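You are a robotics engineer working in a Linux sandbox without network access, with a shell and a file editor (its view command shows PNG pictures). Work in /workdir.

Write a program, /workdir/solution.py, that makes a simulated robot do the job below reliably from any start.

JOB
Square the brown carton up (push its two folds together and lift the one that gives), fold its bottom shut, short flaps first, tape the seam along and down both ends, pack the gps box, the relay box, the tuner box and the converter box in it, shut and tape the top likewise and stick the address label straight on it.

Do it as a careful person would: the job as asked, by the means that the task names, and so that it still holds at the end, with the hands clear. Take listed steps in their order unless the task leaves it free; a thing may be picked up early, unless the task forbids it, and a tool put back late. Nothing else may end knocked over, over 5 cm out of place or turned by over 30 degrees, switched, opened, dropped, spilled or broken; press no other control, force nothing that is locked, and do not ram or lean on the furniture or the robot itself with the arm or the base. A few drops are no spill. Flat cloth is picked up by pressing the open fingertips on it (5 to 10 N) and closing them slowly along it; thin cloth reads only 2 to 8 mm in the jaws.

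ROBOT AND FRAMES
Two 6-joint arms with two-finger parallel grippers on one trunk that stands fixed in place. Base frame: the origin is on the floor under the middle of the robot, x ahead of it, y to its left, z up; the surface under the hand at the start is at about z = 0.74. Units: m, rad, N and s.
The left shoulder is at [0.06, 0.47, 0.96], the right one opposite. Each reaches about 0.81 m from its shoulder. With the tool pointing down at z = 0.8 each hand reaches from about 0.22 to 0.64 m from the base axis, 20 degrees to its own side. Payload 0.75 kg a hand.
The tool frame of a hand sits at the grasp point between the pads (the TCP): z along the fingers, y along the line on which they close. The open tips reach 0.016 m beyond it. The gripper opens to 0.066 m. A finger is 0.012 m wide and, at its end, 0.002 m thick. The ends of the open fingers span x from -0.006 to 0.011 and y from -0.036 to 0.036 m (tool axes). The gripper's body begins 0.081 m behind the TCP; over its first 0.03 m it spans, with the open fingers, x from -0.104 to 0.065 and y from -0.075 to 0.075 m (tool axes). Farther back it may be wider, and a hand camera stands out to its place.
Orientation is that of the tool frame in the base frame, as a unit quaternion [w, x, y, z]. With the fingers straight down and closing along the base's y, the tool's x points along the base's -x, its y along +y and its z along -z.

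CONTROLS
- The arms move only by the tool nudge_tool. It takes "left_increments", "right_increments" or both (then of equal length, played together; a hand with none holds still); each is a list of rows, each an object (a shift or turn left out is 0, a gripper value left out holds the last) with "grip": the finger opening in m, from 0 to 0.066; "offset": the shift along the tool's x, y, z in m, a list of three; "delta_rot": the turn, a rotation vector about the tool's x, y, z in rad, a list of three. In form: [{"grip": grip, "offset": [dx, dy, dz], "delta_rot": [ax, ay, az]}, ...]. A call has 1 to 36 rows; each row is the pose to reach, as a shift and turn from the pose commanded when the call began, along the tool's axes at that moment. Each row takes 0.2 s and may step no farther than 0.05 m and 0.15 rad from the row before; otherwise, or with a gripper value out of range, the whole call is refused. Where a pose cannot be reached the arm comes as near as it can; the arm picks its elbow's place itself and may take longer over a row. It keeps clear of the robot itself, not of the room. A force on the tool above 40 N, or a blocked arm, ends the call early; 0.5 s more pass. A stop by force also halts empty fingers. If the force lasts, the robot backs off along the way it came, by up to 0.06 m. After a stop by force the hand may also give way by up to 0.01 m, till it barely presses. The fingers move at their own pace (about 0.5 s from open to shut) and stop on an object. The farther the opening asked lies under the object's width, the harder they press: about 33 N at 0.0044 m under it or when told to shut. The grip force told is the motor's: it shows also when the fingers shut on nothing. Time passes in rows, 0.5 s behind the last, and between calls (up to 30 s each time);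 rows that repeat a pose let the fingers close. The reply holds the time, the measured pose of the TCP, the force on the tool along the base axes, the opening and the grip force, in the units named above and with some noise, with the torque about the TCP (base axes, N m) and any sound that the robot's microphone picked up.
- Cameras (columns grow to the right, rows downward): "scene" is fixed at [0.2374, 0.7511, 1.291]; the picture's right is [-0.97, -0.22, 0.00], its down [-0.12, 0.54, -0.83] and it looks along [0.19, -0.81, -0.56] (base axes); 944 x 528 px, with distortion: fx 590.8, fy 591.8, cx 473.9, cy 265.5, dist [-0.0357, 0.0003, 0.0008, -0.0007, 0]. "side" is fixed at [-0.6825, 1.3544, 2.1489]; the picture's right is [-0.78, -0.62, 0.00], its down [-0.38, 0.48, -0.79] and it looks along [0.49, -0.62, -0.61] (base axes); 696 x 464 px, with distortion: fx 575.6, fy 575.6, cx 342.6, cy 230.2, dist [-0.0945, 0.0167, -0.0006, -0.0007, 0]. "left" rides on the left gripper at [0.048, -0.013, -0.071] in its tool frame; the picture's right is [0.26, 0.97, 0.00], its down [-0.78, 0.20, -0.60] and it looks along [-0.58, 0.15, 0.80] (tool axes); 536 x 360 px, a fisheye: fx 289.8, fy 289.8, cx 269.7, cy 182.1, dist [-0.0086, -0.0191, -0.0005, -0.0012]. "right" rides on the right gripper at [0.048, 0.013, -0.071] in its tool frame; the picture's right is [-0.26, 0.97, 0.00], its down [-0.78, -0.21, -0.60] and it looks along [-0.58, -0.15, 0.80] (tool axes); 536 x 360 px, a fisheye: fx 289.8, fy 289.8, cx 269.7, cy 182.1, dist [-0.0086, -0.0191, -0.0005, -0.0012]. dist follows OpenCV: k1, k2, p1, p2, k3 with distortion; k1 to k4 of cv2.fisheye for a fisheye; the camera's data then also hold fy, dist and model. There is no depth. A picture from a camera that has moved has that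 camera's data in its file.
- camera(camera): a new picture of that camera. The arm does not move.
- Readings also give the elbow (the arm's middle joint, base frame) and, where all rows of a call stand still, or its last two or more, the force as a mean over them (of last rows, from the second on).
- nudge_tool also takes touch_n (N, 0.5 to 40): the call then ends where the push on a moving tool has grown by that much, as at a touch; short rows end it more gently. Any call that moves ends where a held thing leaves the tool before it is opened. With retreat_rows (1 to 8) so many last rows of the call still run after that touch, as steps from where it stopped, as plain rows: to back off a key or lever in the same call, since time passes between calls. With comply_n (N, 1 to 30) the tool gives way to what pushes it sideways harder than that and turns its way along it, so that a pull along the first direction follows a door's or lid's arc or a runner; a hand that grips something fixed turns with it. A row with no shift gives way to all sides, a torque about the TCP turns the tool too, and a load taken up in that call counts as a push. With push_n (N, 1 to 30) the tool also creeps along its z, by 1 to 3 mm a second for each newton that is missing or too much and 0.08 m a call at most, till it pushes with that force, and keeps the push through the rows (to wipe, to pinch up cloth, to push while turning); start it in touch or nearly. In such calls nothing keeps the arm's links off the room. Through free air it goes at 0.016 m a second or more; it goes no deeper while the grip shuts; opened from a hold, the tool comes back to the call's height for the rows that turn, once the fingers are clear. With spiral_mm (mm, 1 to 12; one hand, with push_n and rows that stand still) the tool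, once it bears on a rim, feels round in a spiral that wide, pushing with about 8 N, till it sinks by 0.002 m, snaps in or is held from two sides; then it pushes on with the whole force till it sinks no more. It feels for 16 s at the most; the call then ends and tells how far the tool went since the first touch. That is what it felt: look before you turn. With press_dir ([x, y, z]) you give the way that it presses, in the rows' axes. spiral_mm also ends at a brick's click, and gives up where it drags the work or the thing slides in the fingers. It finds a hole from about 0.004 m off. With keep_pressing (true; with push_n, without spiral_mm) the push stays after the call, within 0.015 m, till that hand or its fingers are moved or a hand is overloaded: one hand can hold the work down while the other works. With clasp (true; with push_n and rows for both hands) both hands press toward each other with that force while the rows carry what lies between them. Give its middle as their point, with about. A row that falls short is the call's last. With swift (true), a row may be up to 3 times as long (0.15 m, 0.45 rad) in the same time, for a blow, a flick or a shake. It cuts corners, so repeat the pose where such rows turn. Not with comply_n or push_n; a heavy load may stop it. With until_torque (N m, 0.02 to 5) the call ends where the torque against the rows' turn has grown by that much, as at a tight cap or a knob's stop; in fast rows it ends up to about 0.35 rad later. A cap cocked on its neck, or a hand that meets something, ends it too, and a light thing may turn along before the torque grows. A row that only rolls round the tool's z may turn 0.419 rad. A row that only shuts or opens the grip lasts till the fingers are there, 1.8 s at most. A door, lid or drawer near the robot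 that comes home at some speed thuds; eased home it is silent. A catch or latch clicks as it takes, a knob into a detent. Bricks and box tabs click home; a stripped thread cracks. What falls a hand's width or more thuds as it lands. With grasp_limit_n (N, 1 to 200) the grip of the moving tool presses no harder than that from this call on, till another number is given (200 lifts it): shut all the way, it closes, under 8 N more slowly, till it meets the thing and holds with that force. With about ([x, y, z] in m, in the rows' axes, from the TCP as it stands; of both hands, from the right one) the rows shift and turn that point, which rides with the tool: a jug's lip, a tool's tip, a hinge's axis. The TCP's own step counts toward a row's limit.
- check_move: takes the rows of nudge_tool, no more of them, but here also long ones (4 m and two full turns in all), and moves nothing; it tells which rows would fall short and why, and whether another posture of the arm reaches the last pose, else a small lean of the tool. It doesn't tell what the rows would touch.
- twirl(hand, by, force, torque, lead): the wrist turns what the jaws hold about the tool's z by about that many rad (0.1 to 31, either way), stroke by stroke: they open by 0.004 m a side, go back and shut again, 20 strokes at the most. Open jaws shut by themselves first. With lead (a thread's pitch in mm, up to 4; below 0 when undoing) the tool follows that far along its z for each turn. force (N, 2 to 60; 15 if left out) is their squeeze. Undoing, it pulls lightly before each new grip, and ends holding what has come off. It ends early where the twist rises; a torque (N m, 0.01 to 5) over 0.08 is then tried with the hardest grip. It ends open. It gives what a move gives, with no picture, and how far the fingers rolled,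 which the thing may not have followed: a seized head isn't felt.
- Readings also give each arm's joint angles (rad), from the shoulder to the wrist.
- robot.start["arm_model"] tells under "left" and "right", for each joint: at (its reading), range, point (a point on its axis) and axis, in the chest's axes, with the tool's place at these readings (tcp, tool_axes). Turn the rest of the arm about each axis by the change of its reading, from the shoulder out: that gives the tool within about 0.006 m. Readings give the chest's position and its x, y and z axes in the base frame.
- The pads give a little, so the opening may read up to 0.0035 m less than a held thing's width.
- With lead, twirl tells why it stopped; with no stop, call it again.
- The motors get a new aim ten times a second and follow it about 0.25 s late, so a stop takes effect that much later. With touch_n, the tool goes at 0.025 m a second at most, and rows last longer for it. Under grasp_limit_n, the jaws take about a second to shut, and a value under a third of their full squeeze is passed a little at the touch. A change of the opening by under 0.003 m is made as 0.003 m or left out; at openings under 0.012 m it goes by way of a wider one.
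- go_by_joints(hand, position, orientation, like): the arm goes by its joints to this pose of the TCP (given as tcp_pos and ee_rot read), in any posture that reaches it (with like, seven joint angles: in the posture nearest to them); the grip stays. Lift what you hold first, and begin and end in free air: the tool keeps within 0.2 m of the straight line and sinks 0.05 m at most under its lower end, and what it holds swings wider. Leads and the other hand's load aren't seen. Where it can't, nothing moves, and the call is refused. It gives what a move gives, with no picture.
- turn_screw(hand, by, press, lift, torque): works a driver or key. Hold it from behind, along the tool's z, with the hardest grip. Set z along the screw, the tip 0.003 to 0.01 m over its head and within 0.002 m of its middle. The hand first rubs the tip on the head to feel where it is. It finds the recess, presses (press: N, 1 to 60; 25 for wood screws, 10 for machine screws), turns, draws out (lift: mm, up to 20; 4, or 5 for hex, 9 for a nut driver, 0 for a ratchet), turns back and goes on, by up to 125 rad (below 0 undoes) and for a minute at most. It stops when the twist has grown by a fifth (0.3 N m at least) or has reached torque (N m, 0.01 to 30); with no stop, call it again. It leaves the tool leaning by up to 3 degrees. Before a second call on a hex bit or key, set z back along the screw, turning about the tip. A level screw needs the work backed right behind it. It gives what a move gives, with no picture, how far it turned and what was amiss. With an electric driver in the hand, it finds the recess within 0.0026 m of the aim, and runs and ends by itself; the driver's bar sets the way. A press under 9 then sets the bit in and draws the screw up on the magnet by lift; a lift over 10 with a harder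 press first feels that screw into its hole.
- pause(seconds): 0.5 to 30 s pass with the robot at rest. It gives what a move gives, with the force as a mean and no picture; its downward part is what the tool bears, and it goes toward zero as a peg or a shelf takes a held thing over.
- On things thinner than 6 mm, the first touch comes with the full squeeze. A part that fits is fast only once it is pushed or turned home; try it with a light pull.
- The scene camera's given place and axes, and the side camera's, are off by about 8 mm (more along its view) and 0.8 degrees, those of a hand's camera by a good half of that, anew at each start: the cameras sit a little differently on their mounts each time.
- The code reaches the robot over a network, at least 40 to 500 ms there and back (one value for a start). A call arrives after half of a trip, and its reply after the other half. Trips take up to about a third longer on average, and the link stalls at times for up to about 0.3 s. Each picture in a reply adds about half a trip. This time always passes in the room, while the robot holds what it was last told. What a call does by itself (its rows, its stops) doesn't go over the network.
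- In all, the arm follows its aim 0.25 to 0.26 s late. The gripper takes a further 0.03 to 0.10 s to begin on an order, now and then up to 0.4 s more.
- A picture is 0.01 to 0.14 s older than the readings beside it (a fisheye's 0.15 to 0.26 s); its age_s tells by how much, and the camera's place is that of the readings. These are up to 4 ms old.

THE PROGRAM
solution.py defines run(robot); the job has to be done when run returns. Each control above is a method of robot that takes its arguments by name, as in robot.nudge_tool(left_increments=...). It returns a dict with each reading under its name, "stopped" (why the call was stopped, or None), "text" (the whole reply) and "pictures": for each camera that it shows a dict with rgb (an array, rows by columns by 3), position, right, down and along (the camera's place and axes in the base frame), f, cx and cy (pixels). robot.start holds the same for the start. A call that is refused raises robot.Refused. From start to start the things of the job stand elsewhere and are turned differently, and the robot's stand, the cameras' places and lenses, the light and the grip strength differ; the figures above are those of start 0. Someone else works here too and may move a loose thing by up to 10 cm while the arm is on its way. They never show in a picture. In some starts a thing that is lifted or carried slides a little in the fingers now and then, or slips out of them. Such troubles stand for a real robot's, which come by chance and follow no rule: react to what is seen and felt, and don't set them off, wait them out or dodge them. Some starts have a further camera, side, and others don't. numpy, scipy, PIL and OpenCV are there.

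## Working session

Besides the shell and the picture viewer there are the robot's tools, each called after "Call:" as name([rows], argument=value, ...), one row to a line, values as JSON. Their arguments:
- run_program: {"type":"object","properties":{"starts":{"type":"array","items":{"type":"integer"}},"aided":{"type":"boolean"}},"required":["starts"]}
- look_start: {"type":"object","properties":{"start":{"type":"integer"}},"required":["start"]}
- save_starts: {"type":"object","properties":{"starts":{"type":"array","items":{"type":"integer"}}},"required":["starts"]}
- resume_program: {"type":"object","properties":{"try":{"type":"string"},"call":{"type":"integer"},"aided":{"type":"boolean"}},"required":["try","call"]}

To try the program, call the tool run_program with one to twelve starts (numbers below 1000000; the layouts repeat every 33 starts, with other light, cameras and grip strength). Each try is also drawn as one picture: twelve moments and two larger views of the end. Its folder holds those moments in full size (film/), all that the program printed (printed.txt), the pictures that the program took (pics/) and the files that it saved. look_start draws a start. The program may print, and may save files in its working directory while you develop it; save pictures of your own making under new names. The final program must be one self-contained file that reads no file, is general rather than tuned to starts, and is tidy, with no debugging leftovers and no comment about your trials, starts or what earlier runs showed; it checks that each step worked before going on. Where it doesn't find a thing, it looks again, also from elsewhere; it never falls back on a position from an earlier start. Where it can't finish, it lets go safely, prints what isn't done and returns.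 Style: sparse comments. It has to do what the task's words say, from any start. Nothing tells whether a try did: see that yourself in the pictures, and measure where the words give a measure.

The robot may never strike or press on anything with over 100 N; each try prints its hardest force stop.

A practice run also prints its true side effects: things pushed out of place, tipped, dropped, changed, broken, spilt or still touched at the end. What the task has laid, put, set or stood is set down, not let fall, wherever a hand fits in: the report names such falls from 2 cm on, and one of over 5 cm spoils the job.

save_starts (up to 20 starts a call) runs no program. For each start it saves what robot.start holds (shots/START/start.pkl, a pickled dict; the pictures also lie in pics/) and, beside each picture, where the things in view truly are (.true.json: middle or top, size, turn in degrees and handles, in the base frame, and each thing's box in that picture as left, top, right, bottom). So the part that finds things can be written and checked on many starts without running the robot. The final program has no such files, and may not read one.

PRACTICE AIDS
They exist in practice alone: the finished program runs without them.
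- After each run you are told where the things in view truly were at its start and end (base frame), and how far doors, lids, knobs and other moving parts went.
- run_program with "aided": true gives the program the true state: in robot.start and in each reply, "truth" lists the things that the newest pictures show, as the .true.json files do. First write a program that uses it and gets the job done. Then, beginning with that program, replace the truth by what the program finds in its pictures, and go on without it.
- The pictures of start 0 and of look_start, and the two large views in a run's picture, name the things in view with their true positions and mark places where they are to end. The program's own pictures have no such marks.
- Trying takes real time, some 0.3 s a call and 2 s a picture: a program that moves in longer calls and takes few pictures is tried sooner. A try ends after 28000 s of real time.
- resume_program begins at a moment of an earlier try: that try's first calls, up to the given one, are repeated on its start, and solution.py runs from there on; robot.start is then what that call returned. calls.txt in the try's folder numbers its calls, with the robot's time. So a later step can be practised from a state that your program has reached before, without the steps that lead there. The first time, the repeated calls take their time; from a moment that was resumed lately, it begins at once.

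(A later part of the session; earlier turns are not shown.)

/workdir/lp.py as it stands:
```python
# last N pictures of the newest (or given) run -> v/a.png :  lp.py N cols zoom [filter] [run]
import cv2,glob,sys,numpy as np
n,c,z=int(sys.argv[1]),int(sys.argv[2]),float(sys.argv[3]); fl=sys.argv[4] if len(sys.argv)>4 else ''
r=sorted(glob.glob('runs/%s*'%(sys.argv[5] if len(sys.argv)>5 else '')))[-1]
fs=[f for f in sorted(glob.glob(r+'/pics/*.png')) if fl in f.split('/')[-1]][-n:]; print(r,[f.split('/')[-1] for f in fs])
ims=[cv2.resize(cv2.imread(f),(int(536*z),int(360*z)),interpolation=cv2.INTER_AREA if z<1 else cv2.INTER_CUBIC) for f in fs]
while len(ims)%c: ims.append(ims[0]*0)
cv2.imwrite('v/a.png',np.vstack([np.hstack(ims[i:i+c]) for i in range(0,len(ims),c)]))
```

```bash
cd /workdir; python3 lp.py 3 2 1.25
```

```text
runs/074_start34 ['094_left.png', '096_left.png', '103_scene.png']
```

View /workdir/v/a.png

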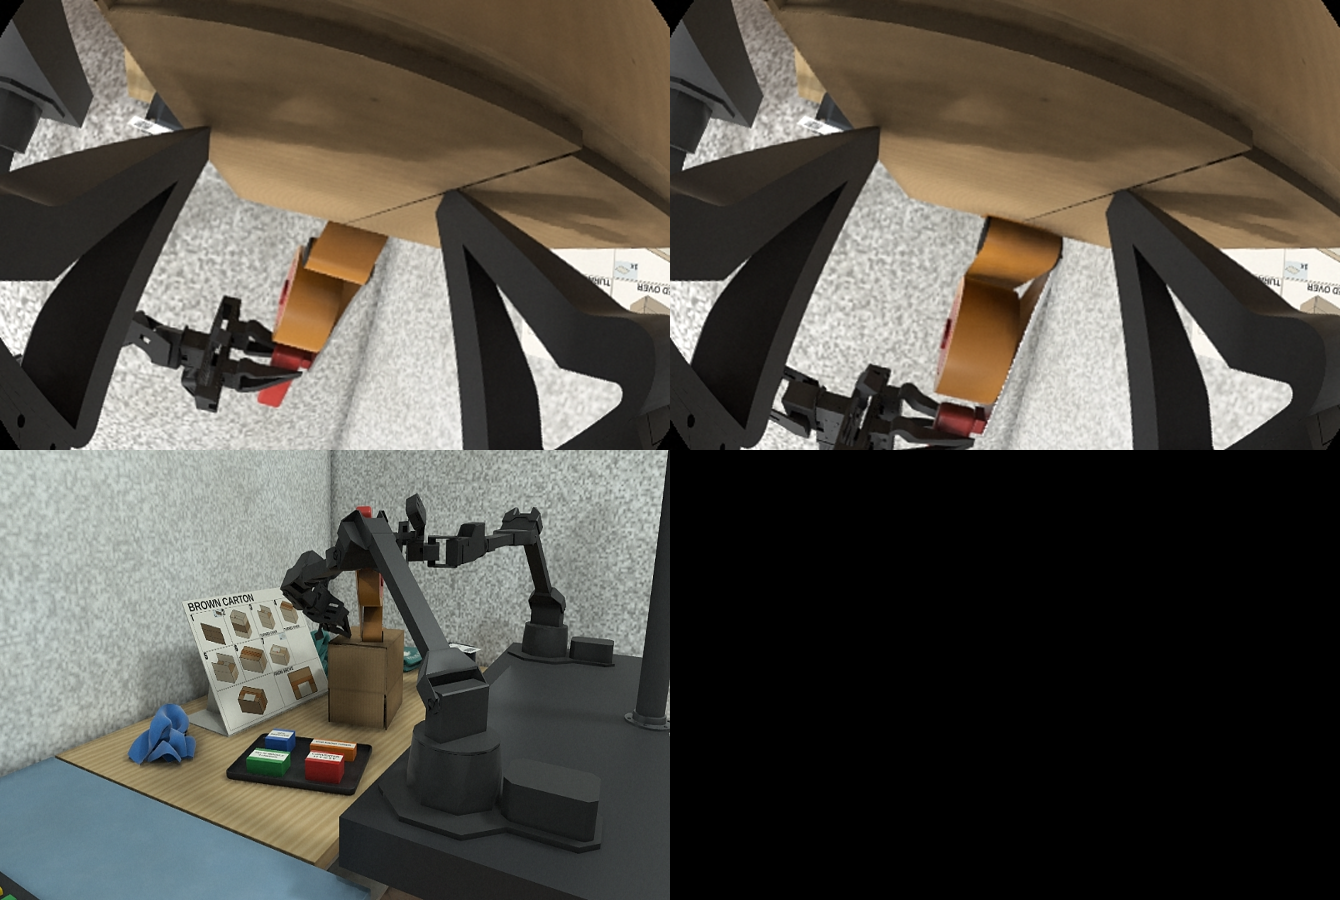

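```bash
cd /workdir; ls; cat core.py
```

```text
an1.py
ba0.py
ba1.py
ba2.py
ba3.py
cam.py
core.py
dev.py
dry.py
e1.py
e2.py
e3.py
e4.py
e5.py
e6.py
e7.py
e8.py
fv.py
kin.py
lay.py
lib0.py
lib1.py
lp.py
mk
mont.py
pics
pl.py
pv.py
runs
shots
solution.py
st1.py
st2.py
st3.py
start0
v
from collections import namedtuple

import cv2
import numpy as np
from numpy.linalg import norm
from scipy.spatial.transform import Rotation

HANDS = ("left", "right")
UP = np.array([0.0, 0.0, 1.0])


class Failed(Exception):
    pass


# ---------------------------------------------------------------- geometry

def vec(*a):
    return np.array(a, float)


def unit(v):
    return v / norm(v, axis=-1, keepdims=True)


def wrap(deg, period=360):
    return (deg + period / 2) % period - period / 2


def cos(deg):
    return np.cos(np.radians(deg))


def sin(deg):
    return np.sin(np.radians(deg))


def rot(v):
    return cv2.Rodrigues(np.asarray(v, float))[0]


def rotvec(R):
    return Rotation.from_matrix(R).as_rotvec()


def Rx(deg):
    c, s = cos(deg), sin(deg)
    return np.array([[1, 0, 0], [0, c, -s], [0, s, c]])


def Ry(deg):
    c, s = cos(deg), sin(deg)
    return np.array([[c, 0, s], [0, 1, 0], [-s, 0, c]])


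def Rz(deg):
    c, s = cos(deg), sin(deg)
    return np.array([[c, -s, 0], [s, c, 0], [0, 0, 1]])


def pose(p=(0, 0, 0), R=np.eye(3)):
    T = np.eye(4)
    T[:3, :3], T[:3, 3] = R, p
    return T


def inv(T):
    return pose(-T[:3, :3].T @ T[:3, 3], T[:3, :3].T)


def apply(T, points):
    return np.asarray(points, float) @ T[:3, :3].T + T[:3, 3]


def shifted(T, d):
    return pose(T[:3, 3] + d, T[:3, :3])


def heading(v):
    return np.degrees(np.arctan2(v[1], v[0]))


def blend(A, B, t):
    Ra = A[:3, :3]
    return pose(A[:3, 3] * (1 - t) + B[:3, 3] * t, Ra @ rot(rotvec(Ra.T @ B[:3, :3]) * t))


def gap(A, B):
    return norm(A[:3, 3] - B[:3, 3]), norm(rotvec(A[:3, :3].T @ B[:3, :3]))


def pointing(azimuth, pitch, roll=0):
    """Tool attitude; at roll 0 the jaws close level and the camera is underneath."""
    return Rz(azimuth) @ Ry(pitch + 90) @ Rz(roll)


def tips_at(p, R, side=0.0):
    """Tool pose that puts the finger ends, or a point `side` along the jaws from them, at p."""
    return pose(p - R @ vec(0, side, TIP), R)


# -------------------------------------------------------------- kinematics

SIDE = {"left": -1, "right": 1}
SHOULDER = {"left": vec(0.06, 0.47, 0.96), "right": vec(0.06, -0.47, 0.96)}
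UPPER, FORE, HAND = np.hypot(0.3, 0.05955), 0.3, 0.1997
CRANK = np.arctan2(0.05955, 0.3)
LOW = vec(-3.05, -1.81, 0.04, -3.05, -1.83, -3.05)
HIGH = vec(3.05, 1.22, 3.10, 3.05, 2.19, 3.05)
TIP, OPEN = 0.016, 0.066
# Where the soft joints come to rest beside their aim: under gravity, and by friction.
SAG = vec(0, 0.013, 0.011, 0, -0.002, 0)
DRAG = vec(0.0022, 0.0095, 0.008, 0.002, 0.004, 0.003)
STIFF = vec(70, 265, 225, 90, 200, 10)
NO_PUSH = np.zeros(3)


def forward(hand, q):
    s, d = SIDE[hand], np.degrees(q)
    waist = Rz(s * d[0])
    elbow = SHOULDER[hand] + UPPER * waist @ vec(np.sin(q[1] + CRANK), 0, np.cos(q[1] + CRANK))
    fore = waist @ Ry(d[1] + d[2] - 90)
    R = fore @ Rx(s * d[3]) @ Ry(d[4]) @ Rx(s * d[5]) @ Ry(90)
    return pose(elbow + FORE * fore[:, 0] + HAND * R[:, 2], R)


def inverse(hand, T, flip=1):
    s, R = SIDE[hand], T[:3, :3]
    w = T[:3, 3] - HAND * R[:, 2] - SHOULDER[hand]
    d = norm(w)
    if not 0.08 < d < UPPER + FORE - 0.002:
        return None
    yaw = np.arctan2(w[1], w[0])
    q1 = np.arccos(w[2] / d) - np.arccos((UPPER ** 2 + d * d - FORE ** 2) / (2 * UPPER * d)) - CRANK
    q2 = np.pi + CRANK - np.arccos((UPPER ** 2 + FORE ** 2 - d * d) / (2 * UPPER * FORE))
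    M = (Rz(np.degrees(yaw)) @ Ry(np.degrees(q1 + q2) - 90)).T @ R @ Ry(-90)
    return vec(s * yaw, q1, q2, s * np.arctan2(flip * M[1, 0], -flip * M[2, 0]),
               flip * np.arccos(np.clip(M[0, 0], -1, 1)), s * np.arctan2(flip * M[0, 1], flip * M[0, 2]))


def jacobian(hand, q, point):
    """How a point that rides with the tool moves with each joint."""
    def tips(q):
        return apply(forward(hand, q), point)
    return np.column_stack([(tips(q + d) - tips(q - d)) / 2e-4 for d in 1e-4 * np.eye(6)])


class Arm:
    """One arm. Poses are true ones: the readings corrected by `offsets` and `shift`."""

    def __init__(self, hand):
        self.hand, self.flip = hand, 1
        self.offsets, self.shift = np.zeros(6), np.zeros(3)
        self.trim, self.slip, self.push = np.zeros(6), np.zeros(6), NO_PUSH
        self.working, self.burden = vec(0, 0, TIP), None
        self.mount = self.read = self.aim = self.sent = self.width = self.force = None

    def true_pose(self, q):
        return shifted(forward(self.hand, q + self.offsets), self.shift)

    def joints(self, T, flip=0):
        q = inverse(self.hand, shifted(T, -self.shift), flip or self.flip)
        if q is None:
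            return None
        q = q - self.offsets
        return q if np.all(q > LOW + 0.02) and np.all(q < HIGH - 0.02) else None

    def need(self, T, flip=0):
        q = self.joints(T, flip)
        if q is None:
            raise Failed("the %s hand cannot reach %s" % (self.hand, T[:3, 3].round(3)))
        return q

    @property
    def at(self):
        return self.true_pose(self.read)

    @property
    def goal(self):
        return self.true_pose(self.aim)

    @property
    def lag(self):
        return self.goal[:3, 3] - self.at[:3, 3]

    def command(self, q, push=NO_PUSH):
        """The pose to send so that the arm stands at q and bears on the work with `push`."""
        self.slip = np.clip(self.slip + (q - self.aim) / 0.004, -1, 1)
        self.aim, self.push = q, push
        torque = jacobian(self.hand, q, self.working).T @ push if push.any() else 0
        if self.burden:
            weight, centre = self.burden
            torque = torque + jacobian(self.hand, q, centre)[2] * weight
        return forward(self.hand, q - SAG + DRAG * self.slip + self.trim + torque / STIFF)


Way = namedtuple("Way", "pose grip push", defaults=(None, NO_PUSH))


class Bot:
    def __init__(self, robot):
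        self.robot = robot
        self.arm = {h: Arm(h) for h in HANDS}
        self.left, self.right = self.arm["left"], self.arm["right"]
        self.take(robot.start)
        for h in HANDS:
            self.sync(h)

    def take(self, reply):
        self.reply = reply
        for h, arm in self.arm.items():
            arm.read = np.delete(reply[h + "_joint angles"], 2)
            arm.width = reply[h + "_gripper_width"]
            arm.force = np.array(reply[h + "_ft_force"])

    def sync(self, hand):
        """Rows count from the commanded pose, so give the arm a known one where it stands."""
        self.jump(hand, self.arm[hand].read)

    def jump(self, hand, q):
        arm = self.arm[hand]
        arm.aim, arm.slip, arm.trim = arm.read, np.zeros(6), np.zeros(6)
        arm.flip = 1 if q[4] + arm.offsets[4] > 0 else -1
        arm.sent = arm.command(q)
        x, y, z, w = Rotation.from_matrix(arm.sent[:3, :3]).as_quat().tolist()
        self.take(self.robot.go_by_joints(hand=hand, position=arm.sent[:3, 3].tolist(), orientation=[w, x, y, z],
                                          like=np.insert(q, 2, 0).tolist()))

    def play(self, rows, **options):
        """rows: for each hand, equally many (joints, grip, push)."""
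        for first in range(0, len(next(iter(rows.values()))), 36):
            call = {}
            for h, part in rows.items():
                arm, base = self.arm[h], inv(self.arm[h].sent)
                call[h + "_increments"] = out = []
                for q, grip, push in part[first:first + 36]:
                    arm.sent = arm.command(q, push)
                    step = base @ arm.sent
                    out.append({"offset": step[:3, 3].tolist(), "delta_rot": rotvec(step[:3, :3]).tolist()})
                    if grip is not None:
                        out[-1]["grip"] = float(grip)
            self.take(self.robot.nudge_tool(**call, **options))
            why = self.reply["stopped"] or next((k for k in self.reply if "out of reach" in k), None)
            if why:
                for h in rows:
                    self.sync(h)
                raise Failed(why)

    def move(self, speed=0.17, by_joints=0, hold=1, squeeze=None, **paths):
        """Each hand gets a pose, a Way or a list of them; the hands pass their waypoints together.
        With by_joints they go by their joints, and its sign tells which way the wrist is to bend."""
        for h in paths if by_joints else ():
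            self.arm[h].flip = by_joints
        paths = {h: [w if isinstance(w, Way) else Way(w) for w in (p if isinstance(p, list) else [p])]
                 for h, p in paths.items()}
        rows = {h: [(self.arm[h].aim, None, self.arm[h].push)] for h in paths}
        for k in range(max(map(len, paths.values()))):
            ends = {h: p[min(k, len(p) - 1)] for h, p in paths.items()}
            legs = {h: self.leg(self.arm[h], rows[h][-1][0], w.pose, by_joints) for h, w in ends.items()}
            n = max(self.rows_needed(self.arm[h], legs[h], speed) + int(norm(w.push - rows[h][-1][2]) / 3)
                    for h, w in ends.items())
            for h, w in ends.items():
                was = rows[h][-1][2]
                rows[h] += [(legs[h](t), w.grip, was + (w.push - was) * t) for t in np.arange(1, n + 1) / n]
        self.play({h: r[1:] + r[-1:] * hold for h, r in rows.items()}, **({"grasp_limit_n": squeeze} if squeeze else {}))

    @staticmethod
    def leg(arm, q0, T, by_joints):
        q1, T0 = arm.need(T), arm.true_pose(q0)
        if by_joints:
            return lambda t: q0 + (q1 - q0) * t
        return lambda t: arm.need(blend(T0, T, t))

    @staticmethod
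    def rows_needed(arm, leg, speed):
        qs = [leg(t) for t in np.linspace(0, 1, 7)]
        Ts = [forward(arm.hand, q) for q in qs]
        far, turn = 6 * np.max([gap(a, b) for a, b in zip(Ts, Ts[1:])], axis=0)
        swing = 6 * np.abs(np.diff(qs, axis=0)).max()
        if swing > 6 * 2.5:
            raise Failed("the %s wrist would pass its limit" % arm.hand)
        return max(1, int(np.ceil(max(far / (0.2 * speed), turn / 0.11, swing / 0.2) - 0.05)))

    def settle(self, *hands, tol=0.001):
        """In free air, trim away what is left between aim and reading."""
        for _ in range(2):
            arms = [self.arm[h] for h in hands if norm(self.arm[h].lag) > tol]
            for arm in arms:
                arm.trim = np.clip(arm.trim + 0.8 * (arm.aim - arm.read), -0.03, 0.03)
            if arms:
                self.play({arm.hand: [(arm.aim, None, NO_PUSH)] * 2 for arm in arms})

    def bear(self, hand, push, reach=0.02):
        """Press on what the hand touches, following it by up to `reach` where it gives way."""
        arm, way, gone = self.arm[hand], unit(push), 0.0
        for _ in range(4):
            step = min(-arm.lag @ way, reach - gone)
            if abs(step) < 0.001 and np.allclose(arm.push, push):
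                break
            gone += step
            self.move(speed=0.05, **{hand: Way(shifted(arm.goal, way * step), push=push)})
```

```bash
cd /workdir; cat dev.py; cat st1.py; cat st2.py
```

```text
# ------------------------------------------------------------ development only
import pickle, glob, traceback
np.set_printoptions(precision=4, suppress=True, linewidth=200)
CAL34 = {'left': (vec(1.5, 1.2, -2.2, 15., -17.3, 32.) / 1000, vec(0, 0.0005, 0.0016)),
         'right': (vec(-1.8, -2.4, -1.8, -12.8, 7.9, 40.7) / 1000, vec(0, 0.002, -0.0016))}
TRUTH = {}
STATES = []
SHOWN = {}


import io
class Pk(pickle.Pickler):
    def persistent_id(s, o): return o.__name__ if isinstance(o, type) and globals().get(o.__name__) is o and o.__module__ == __name__ else None
class Upk(pickle.Unpickler):
    def persistent_load(s, n): return globals()[n]
def dumps(o):
    f = io.BytesIO(); Pk(f, 2).dump(o); return f.getvalue()
def loads(d): return Upk(io.BytesIO(d)).load()


class Spy:
    def __init__(s, robot):
        s.r, s.start, s.Refused, s.n, s.t = robot, robot.start, robot.Refused, 0, 0
        s.note(robot.start)

    def note(s, r):
        for t in r.get('truth', []): TRUTH[t['name']] = t
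        s.fresh = r.get('truth', [])
        s.t = r.get('t', s.t)

    def __getattr__(s, k):
        def call(**kw):
            r = getattr(s.r, k)(**kw); s.n += 1; s.note(r)
            extra = {k: v for k, v in r.items() if (k not in s.start or k == 'heard') and 'allow a turn' not in k and 'mean' not in k and 'so far' not in k}
            if extra and k == 'nudge_tool': print('EXTRA', *extra.values())
            return r
        return call


def short(name):
    return ''.join('k' if w == 'back' else w[0] for w in name.split()[2:])


def show(b, tag='', hands=HANDS):
    o = '%s [%d t%.0f]' % (tag, b.robot.n, b.robot.t)
    for h in hands:
        a = b.arm[h]; o += ' %s%d,%d,%d F%d,%d,%d' % (h[0], *(a.lag * 1000).round(), *a.force.round())
        if np.abs(a.aim - a.read).max() > 0.15: o += ' dq%s' % (a.aim - a.read).round(2)
    T = sorted(b.robot.fresh, key=lambda t: t['name'])
    w = {short(t['name']): '%s=%.0f' % (short(t['name']), t['now']) for t in T if 'now' in t and short(t['name']) not in ('kw', 'rw')}
    w.update({'c': '%d,%d,%d y%d t%d' % (*np.round(np.array(t['centre']) * 1000), t['yaw'], t['tilt']) for t in T if t['name'] == 'brown carton'})
    print(o, '|', *[v for k, v in w.items() if SHOWN.get(k, k + '=0') != v.replace('-0', '0')]); SHOWN.update({k: v.replace('-0', '0') for k, v in w.items()})
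    r = b.robot; b.robot = None; rep = b.reply; b.reply = None
    STATES.append((r.n, tag, dumps(b.__dict__), dict(TRUTH))); b.robot, b.reply = r, rep


def snap(b, *names):
    for n in names: b.robot.camera(camera=n)


def fresh(robot, cls=None):
    b = (cls or Bot)(Spy(robot))
    for h in HANDS: b.arm[h].offsets, b.arm[h].shift = CAL34[h]
    return b


def resumed(robot, run, n, cls=None):
    S = pickle.load(open(glob.glob('/workdir/runs/%s*/states.pkl' % run)[0], 'rb'))
    STATES.extend(e for e in S if e[0] <= n); e = STATES[-1]; assert e[0] == n, [x[0] for x in S]
    b = object.__new__(cls or Bot); b.__dict__.update(loads(e[2])); TRUTH.update(e[3])
    b.robot = Spy(robot); b.robot.n = n; b.reply = robot.start
    for a in b.arm.values(): a.push = getattr(a, 'push', NO_PUSH); a.flip = getattr(a, 'flip', 1); a.burden = getattr(a, 'burden', None); a.working = getattr(a, 'working', vec(0, 0, TIP))
    return b


def safe(f):
    def run(robot):
        try: f(robot)
        except Exception: t = traceback.format_exc().splitlines(); print([l.split()[-3] + l.split()[-1] for l in t if 'solution.py' in l], t[-1])
        finally: pickle.dump(STATES, open('states.pkl', 'wb'))
    return run


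def carton_truth():
    t = TRUTH['brown carton']; c = t['centre']
    return pose((c[0], c[1], 0.74), Rz(t['yaw'] + 90))
def upright_truth():
    t = TRUTH['brown carton']; R = Rz(t['yaw'] + 90); lw = TRUTH['brown carton left wall']
    if t['tilt'] < 45 or t['centre'][2] < 0.78: return pose((0.42, -0.06, 0.9165), Rz(22))
    c = t['centre'] + R @ vec(0.0768, -0.075 * cos(lw['now']), 0)
    k = TRUTH['brown carton back wall']['centre']
    return pose((c[0], c[1], t['centre'][2] + 0.0505), R)
def gun_truth(R0, w=1.0):
    from scipy.optimize import least_squares
    GC, GH = vec(-0.141, 0.05, 0), vec(-0.235, 0.033, 0)
    t = TRUTH['red tape gun']; c = vec(*t['centre']); d = c - vec(*t['handles'][0])
    def f(x):
        R = rot(x) @ R0; y = np.radians(t['yaw'])
        return np.r_[(R @ (GC - GH) - d) / 0.096, w * (np.arccos(np.clip(R[2, 2], -1, 1)) - np.radians(t['tilt'])), w * 0.3 * (R[1, 0] * np.cos(y) - R[0, 0] * np.sin(y)) * np.hypot(R[0, 0], R[1, 0]), 0.01 * x]
    R = rot(least_squares(f, np.zeros(3) + 0.01).x) @ R0
    return pose(c - R @ GC, R)
def gun_show(b, H, B=np.eye(4)):
    if 'Fake' in str(b.robot.r): return H
    if not any(t['name'] == 'red tape gun' for t in b.robot.fresh): print('   gun unseen'); return H
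    G = gun_truth((b.right.at @ inv(H))[:3, :3], 0); D = inv(b.right.at @ inv(H)) @ G; L = inv(B) @ G
    print('   roller', (L[:3, 3] * 1000).round(), 'el %.0f' % np.degrees(np.arctan2(-L[2, 0], L[2, 1])), 'off', (D[:3, 3] * 1000).round(), np.degrees(rotvec(D[:3, :3])).round(), 'w%.1f' % (b.right.width * 1000), b.reply['right_wrist_torque'])
    return inv(G) @ b.right.at
CORNER = vec(0.0105, 0, TIP)
def edge(p, R): return pose(p - R @ CORNER, R)
def cp(T): return apply(T, CORNER)
def cz(a): return cp(a.at)[2]
def creep(b, h, z):
    a = b.arm[h]
    for _ in range(7):
        e = z - cz(a)
        if e < 0.0005: break
        b.move(speed=0.03, **{h: shifted(a.goal, UP * min(0.8 * e, 0.004))})
def square(b):
    R = b.right
    C = carton_truth(); Y = C[:3, 1]
    def L(y, z, p=78.5): return C @ edge(vec(0, y, z), pointing(-90, p, 180))
    def Rt(y, z, p=83): return C @ edge(vec(0.005, y, z), pointing(90, p, 180))
    b.move(left=shifted(b.left.goal, UP * 0.05), right=shifted(b.right.goal, UP * 0.05))
    b.move(by_joints=1, left=Way(L(0.116, 0.08), 0), right=Way(Rt(-0.266, 0.08), 0))
    b.move(left=L(0.116, 0.02), right=Rt(-0.266, 0.02))
    b.move(speed=0.04, left=Way(L(0.116, 0.004), push=-UP * 7), right=Rt(-0.266, 0.005)); show(b, 'down')
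    b.move(speed=0.03, right=Way(Rt(-0.25, 0.005), push=Y * 4)); show(b, 'close up')
    y0 = apply(inv(C), cp(R.at))[1]
    c = 0.0042
    b.move(speed=0.04, right=[Rt(y0 - 0.004, 0.006), Way(Rt(y0 - 0.004, 0.001), push=-UP * 3)]); show(b, 'table')
    z0 = cz(R)
    b.move(speed=0.03, right=shifted(R.goal, UP * (c + z0 - cp(R.goal)[2] - 0.003)))
    creep(b, 'right', z0 + c)
    b.play({'right': [(R.aim + vec(0.05 * t, 0, 0, 0, 0, 0), None, NO_PUSH) for t in (0.2, 0.4, 0.6, 0.8, 1, 1)]}); show(b, 'preload'); print(cz(R) - z0)
    _, y0, z0 = apply(inv(C), cp(R.at))
    def arc(a, s=0, p=83, f=5):
        return Way(Rt(y0 + 0.15 * (1 - cos(a)) - s, z0 + 0.15 * sin(a) - 0.005 + 0.003 * min(a / 45, 1), p), push=(Y * cos(a) - UP * sin(a)) * f)
    GL = b.left.goal
    span = lambda: norm(cp(R.at) - cp(b.left.at))
    b.move(speed=0.04, right=[Way(R.at, push=Y * 7), Way(arc(12).pose, push=Y * 8)]); d0 = span()
    for a, f in ((12, 20), (28, 20)):
        b.move(speed=0.04, hold=2, right=Way(arc(a).pose, push=(Y - UP * sin(a / 2)) * f), left=Way(GL, push=-UP * 4 - Y * (f - 8) * 0.7)); show(b, 'push %d %.1f' % (f, (d0 - span()) * 1000))
    if d0 - span() < 0.006 and b.right.force.any() and "Fake" not in str(b.robot.r): return
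    b.move(speed=0.06, right=arc(30, f=7), left=Way(L(0.116, 0.007, 75), push=-Y * 6)); show(b, 'arc30')
    s = 0.09
    def stop(a, s, p, up=0.0): return Way(L(0.116 - s - up * cos(a), 0.007 + up * sin(a), p), push=-Y * 7 * (cos(a) + 0.4 * sin(a)))
    b.move(speed=0.06, right=[arc(40, 0.02, 83, 7), arc(52, 0.045, 80, 7), arc(64, 0.07, 77, 7)], left=[stop(40, 0.02, 73), stop(52, 0.045, 73), stop(64, 0.07, 68)]); show(b, 'arc64')
    b.move(speed=0.06, right=[arc(80, s, 75, 8)], left=[stop(80, s, 55, 0.02)]); show(b, 'arc80')
    b.move(left=[L(0.16 - s, 0.06, 55), L(0.26 - s, 0.2, 55)], right=arc(90, s, 75, 8)); show(b, 'left away')
    b.move(speed=0.06, right=[arc(105, s, 75, 7), arc(120, s, 75, 4)]); show(b, 'arc120')
    b.move(speed=0.06, hold=12, right=[arc(135, s, 75, 4)]); show(b, 'arc135')
    b.move(speed=0.08, right=[shifted(arc(120, s, 75, 0).pose, UP * 0.005), shifted(arc(100, s, 75, 0).pose, UP * 0.03)]); show(b, 'off')

def clasp(K, phi, half, f=0.0, lean=35):
    out = {}
    for h, s in (('left', 1), ('right', -1)):
        R = Ry(phi) @ pointing(-90 * s, lean, 0)
        out[h] = Way(K @ pose(vec(0, s * half, 0) - R @ vec(-0.0055, 0, TIP), R), OPEN, -s * f * K[:3, 1])
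    return out
def both(ways): return {h: [w[h] for w in ways] for h in HANDS}
def turn(b, K0, K1, a0, a1, top):
    b.move(by_joints=-1, **clasp(shifted(K0, UP * 0.15), a0, 0.2)); show(b, 'by')
    b.move(**both([clasp(K0, a0, 0.135)])); b.settle(*HANDS); show(b, 'beside')
    b.move(speed=0.05, **both([clasp(K0, a0, 0.1135), clasp(K0, a0, 0.1135, 7)])); show(b, 'clasped')
    def at(t):
        K = blend(K0, K1, t); K[2, 3] = top; return clasp(K, a0 + (a1 - a0) * t, 0.1135, 7)
    b.move(speed=0.1, **both([at(0)])); show(b, 'lifted')
    b.move(speed=0.1, **both([at(t) for t in np.linspace(0, 1, 7)[1:]])); show(b, 'turned')
    b.move(speed=0.05, **clasp(K1, a1, 0.1135, 7)); show(b, 'set')
    b.move(speed=0.05, **both([clasp(K1, a1, 0.1135, 0), clasp(K1, a1, 0.14)])); show(b, 'let go')
def pinch(K, pitch, grip=None, back=0.0):
    R = pointing(0, pitch, 0)
    return {h: Way(K @ pose(vec(0, s * 0.11, 0) - back * R[:, 2], R), grip) for h, s in (('left', 1), ('right', -1))}
def stand_up(b, P1):
    C = carton_truth(); th = TRUTH['brown carton left wall']['now']
    P0 = C @ pose((-0.1265 + 0.012, -0.075 * cos(th), 0.0035 + 0.075 * sin(th)))
    b.move(right=shifted(b.right.goal, vec(0, -0.1, 0.1)))
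    p0 = 48
    b.move(by_joints=1, **pinch(shifted(P0, UP * 0.1), p0, 0.05, 0.07))
    b.move(**both([pinch(P0, p0, None, 0.05)])); b.settle(*HANDS)
    b.move(speed=0.08, **pinch(P0, p0))
    b.move(hold=8, squeeze=3, **pinch(P0, p0, 0))
    def at(t, dz=0):
        a = 90 * t
        K = blend(P0, P1, 1 - cos(a)); K[2, 3] = 0.74 + 0.241 * sin(a) + 0.078 * cos(a) + dz
        return pinch(K, p0 + (85 - p0) * t)
    b.move(speed=0.1, **both([at(t, 0.025 * min(1, t * 3)) for t in np.arange(1, 11) / 10]))
    b.move(speed=0.05, **at(1, -0.002))
    b.move(hold=3, squeeze=200, **pinch(P1, 85, 0.04))
    b.move(**pinch(P1, 70, 0.04, 0.05)); show(b, 'stands')
```

```bash
cd /workdir; cat st3.py; cat e7.py; cat mk; cat dry.py
```

```text
def finger(B, p, R, side=0.0, grip=0, push=NO_PUSH):
    return Way(B @ pose(vec(*p) - R @ (CORNER + vec(0, side, 0)), R), grip, B[:3, :3] @ push)
def holdway(B, y, z, f=0, pitch=40, x=0):
    return finger(B, (x, y, z), pointing(-90, pitch), 0, OPEN, -UP * f)
def fold_shorts(b, B):
    def shorts(a, r=0.047, f=0):
        y, z = 0.11 - r * sin(a) + 0.002 * cos(a), -0.0035 + r * cos(a) + 0.002 * sin(a)
        pitch = np.interp(a, (60, 100, 150), (30, 40, 70))
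        return {h: finger(B, (0, s * y, z), pointing(-90 * s, pitch), push=vec(0, -s * cos(a), -sin(a)) * f) for h, s in (('left', 1), ('right', -1))}
    b.move(**{h: shifted(b.arm[h].goal, B[:3, 1] * 0.06 * s + UP * 0.02) for h, s in (('left', 1), ('right', -1))})
    b.move(by_joints=1, **shorts(-35, 0.075)); show(b, 'by')
    b.move(speed=0.12, **both([shorts(a, np.interp(a, (90, 150), (0.05, 0.025)), np.interp(a, (0, 20, 90, 155), (0, 3, 4, 9))) for a in (*range(-15, 141, 15), 155)])); show(b, 'shorts in')
    b.take(b.robot.pause(seconds=12))
    b.move(**both([shorts(120, 0.03), shorts(80), shorts(20, 0.11)])); show(b, 'shorts off')
def fold_longs(b, B):
    def longs(a, lift=0.0, f=0, pitch=24, skew=30):
        slope, lap = min(18, 90 - a), np.interp(a, (0, 70), (0.02, 0.035))
        x = 0.075 - 0.075 * sin(a) + 0.002 * cos(a) + lap * cos(slope)
        z = 0.075 * cos(a) + 0.002 * sin(a) - lap * sin(slope) + lift
        return {h: finger(B @ pose(R=Rz(turn)), (x, -0.06, z), pointing(90 - skew, pitch), 0.002, push=vec(-sin(slope), 0, -cos(slope)) * f) for h, turn in (('left', 180), ('right', 0))}
    b.move(**{h: shifted(w.pose, B[:3, 1] * 0.06 * s) for (h, w), s in zip(longs(0, 0.05).items(), (1, -1))})
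    b.move(**longs(0, 0.015)); b.settle(*HANDS); show(b, 'beside')
    b.move(speed=0.08, **both([longs(0, 0, 2), longs(10, 0, 5), longs(22, 0, 7)])); show(b, '22')
    b.move(speed=0.08, **both([longs(35, 0, 7), longs(50, 0, 6)])); show(b, '50')
    b.move(speed=0.08, **both([longs(65, 0, 6), longs(80, 0, 9), longs(90, 0, 12)])); show(b, '90')
    b.move(speed=0.08, left=[finger(B, (-0.033, 0.06, 0.003), pointing(-90, 35), 0, 0, -UP * 14), finger(B, (-0.033, 0.06, 0.003), pointing(-90, 40, 5), -0.033, OPEN, -UP * 14), holdway(B, 0.06, 0.003, 14), holdway(B, 0.06, 0.003, 22)]); show(b, 'both')
    b.move(right=[longs(90, 0.02)['right'], shifted(longs(90, 0.06)['right'].pose, -B[:3, 1] * 0.08)]); show(b, 'off')
def gunR(az, el, up=90): return Rz(az) @ Ry(el) @ Rx(up)
GRASP = pose((-0.192, 0.033, -0.005), pointing(0, 90, 180))
def fetch(b):
    G0 = gun_truth(np.eye(3)); az = heading(G0[:3, 0]); p = G0[:3, 3]
    def rolled(t):
        R = gunR(az - 25 * t * t, 55 * t ** 0.8, 8 + 82 * t); c = abs(R[2, 2])
        return pose((p[0], p[1], 0.74 + 0.029 * c + 0.0125 * np.sqrt(1 - c * c)), R) @ GRASP
    T = G0 @ GRASP; T[:3, :3] = rolled(0)[:3, :3]
    b.move(right=Way(pose((0.4, -0.34, 0.98), pointing(25, 60, 0)), 0.055), by_joints=1)
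    b.jump('right', b.right.need(T @ pose((0, 0, -0.19)), -1))
    b.move(right=T @ pose((0, 0, -0.06))); b.settle('right')
    b.move(speed=0.08, right=T)
    b.move(hold=5, squeeze=200, right=Way(T, 0)); show(b, 'gripped')
    b.move(speed=0.1, right=[rolled(t) for t in (0.05, 0.15, 0.3, 0.45, 0.6, 0.75, 0.9, 1)])
    b.right.trim *= 0; b.right.burden = 3.5, apply(inv(GRASP), (-0.115, 0.05, 0)); b.right.working = inv(GRASP)[:3, 3]
    b.move(right=pose((p[0] - 0.08, p[1], 0.86), gunR(-50, 90)) @ GRASP); show(b, 'gun up'); b.H = gun_show(b, GRASP)
def tape1(b, B):
    def G(y, z, el, f=NO_PUSH): return Way(B @ pose((0, y, z), gunR(-90, el)) @ b.H, push=B[:3, :3] @ f)
    def say(t): show(b, t, ['right']); gun_show(b, b.H, B)
    if not hasattr(b, 'B'):
        b.move(right=[G(-0.17, -0.02, 110), G(-0.14, -0.05, 135)]); say('at wall'); b.H = gun_show(b, b.H, B)
        b.move(speed=0.04, right=G(-0.124, -0.05, 135, vec(0, 6, 0))); say('on wall')
    b.move(speed=0.04, right=G(-0.124, -0.015, 135, vec(0, 4, 3))); say('up wall')
    b.move(speed=0.05, right=[G(-0.128, 0.0, 133, vec(0, 0, 3)), G(-0.126, 0.03, 128, vec(0, 0, 3))]); say('above'); snap(b, 'left')
    b.move(speed=0.05, right=[G(-0.1, 0.028, 110, vec(0, 2, 2)), G(-0.092, 0.0145, 100, vec(0, 1, -7))]); say('on top'); snap(b, 'left')
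    b.move(speed=0.05, right=[G(0, 0.0145, 90, vec(0, 1, -8))]); say('along')
    b.move(left=[holdway(B, 0.065, 0.015), holdway(B, 0.1, 0.025), finger(B, (0.056, 0.07, 0.025), pointing(-135, 35))])
    b.move(speed=0.06, left=finger(B, (0.056, 0.06, 0.003), pointing(-135, 35), push=-UP * 18)); show(b, 'held')
    b.move(speed=0.05, right=G(0.095, 0.0145, 55, -UP * 8)); say('end')
@safe
def run(robot):
    b = resumed(robot, '073', 65); tape1(b, b.B); snap(b, 'scene')
#!/bin/bash
cat core.py dev.py $@ > solution.py
# kinematic dry run of solution.py:  dry.py [run call]
import sys,pickle,glob,runpy,numpy as np,os
G=runpy.run_path('/workdir/solution.py'); globals().update(G)
class Fake:
    class Refused(Exception): pass
    def __init__(s):
        s.start=pickle.load(open('/workdir/shots/1/start.pkl','rb')); s.t=0
        import lay; s.truth=list(lay.things(1).values())
        s.q={h:np.delete(s.start[h+'_joint angles'],2) for h in HANDS}; s.g={h:0.066 for h in HANDS}
        s.cmd={h:forward(h,s.q[h]) for h in HANDS}
        if len(sys.argv)>2:
            e=[e for e in pickle.load(open(glob.glob('/workdir/runs/%s*/states.pkl'%sys.argv[1])[0],'rb')) if e[0]<=int(sys.argv[2])][-1]
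            d=loads(e[2]); s.truth=list(e[3].values())
            for h in HANDS: s.q[h]=d['arm'][h].read; s.cmd[h]=d['arm'][h].sent
        s.start=s.reply()
    def reply(s):
        r=dict(s.start); r.update(t=s.t,truth=s.truth,stopped=None)
        for h in HANDS: r[h+'_joint angles']=np.insert(s.q[h],2,0).tolist(); r[h+'_gripper_width']=s.g[h]
        return r
    def go(s,h,T):
        c=[inverse(h,T,f) for f in (1,-1)]
        if c[0] is None: print('DRY out of reach',h,T[:3,3]); return
        q=min(c,key=lambda q:np.abs(q-s.q[h]).sum())+SAG
        if np.abs(q-s.q[h]).max()>0.3: print('DRY jump',h,s.q[h],q)
        s.q[h]=q; s.cmd[h]=T
    def go_by_joints(s,hand,position,orientation,like):
        w,x,y,z=orientation; s.q[hand]=np.delete(like,2); s.go(hand,pose(position,Rotation.from_quat([x,y,z,w]).as_matrix())); s.t+=1; return s.reply()
    def nudge_tool(s,**k):
        for h in HANDS:
            rows=k.get(h+'_increments'); T0=s.cmd[h]
            for r in rows or []:
                T=T0@pose(r['offset'],rot(r['delta_rot'])); d=gap(T,s.cmd[h])
                if d[0]>0.05 or d[1]>0.15: print('DRY row too long',h,d)
                s.go(h,T); s.g[h]=r.get('grip',s.g[h])
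            if rows: n=len(rows)
        s.t+=n*0.2+0.7; return s.reply()
    def camera(s,**k): return s.reply()
    def pause(s,**k): return s.reply()
f=Fake(); os.chdir('/tmp'); run(f)
```

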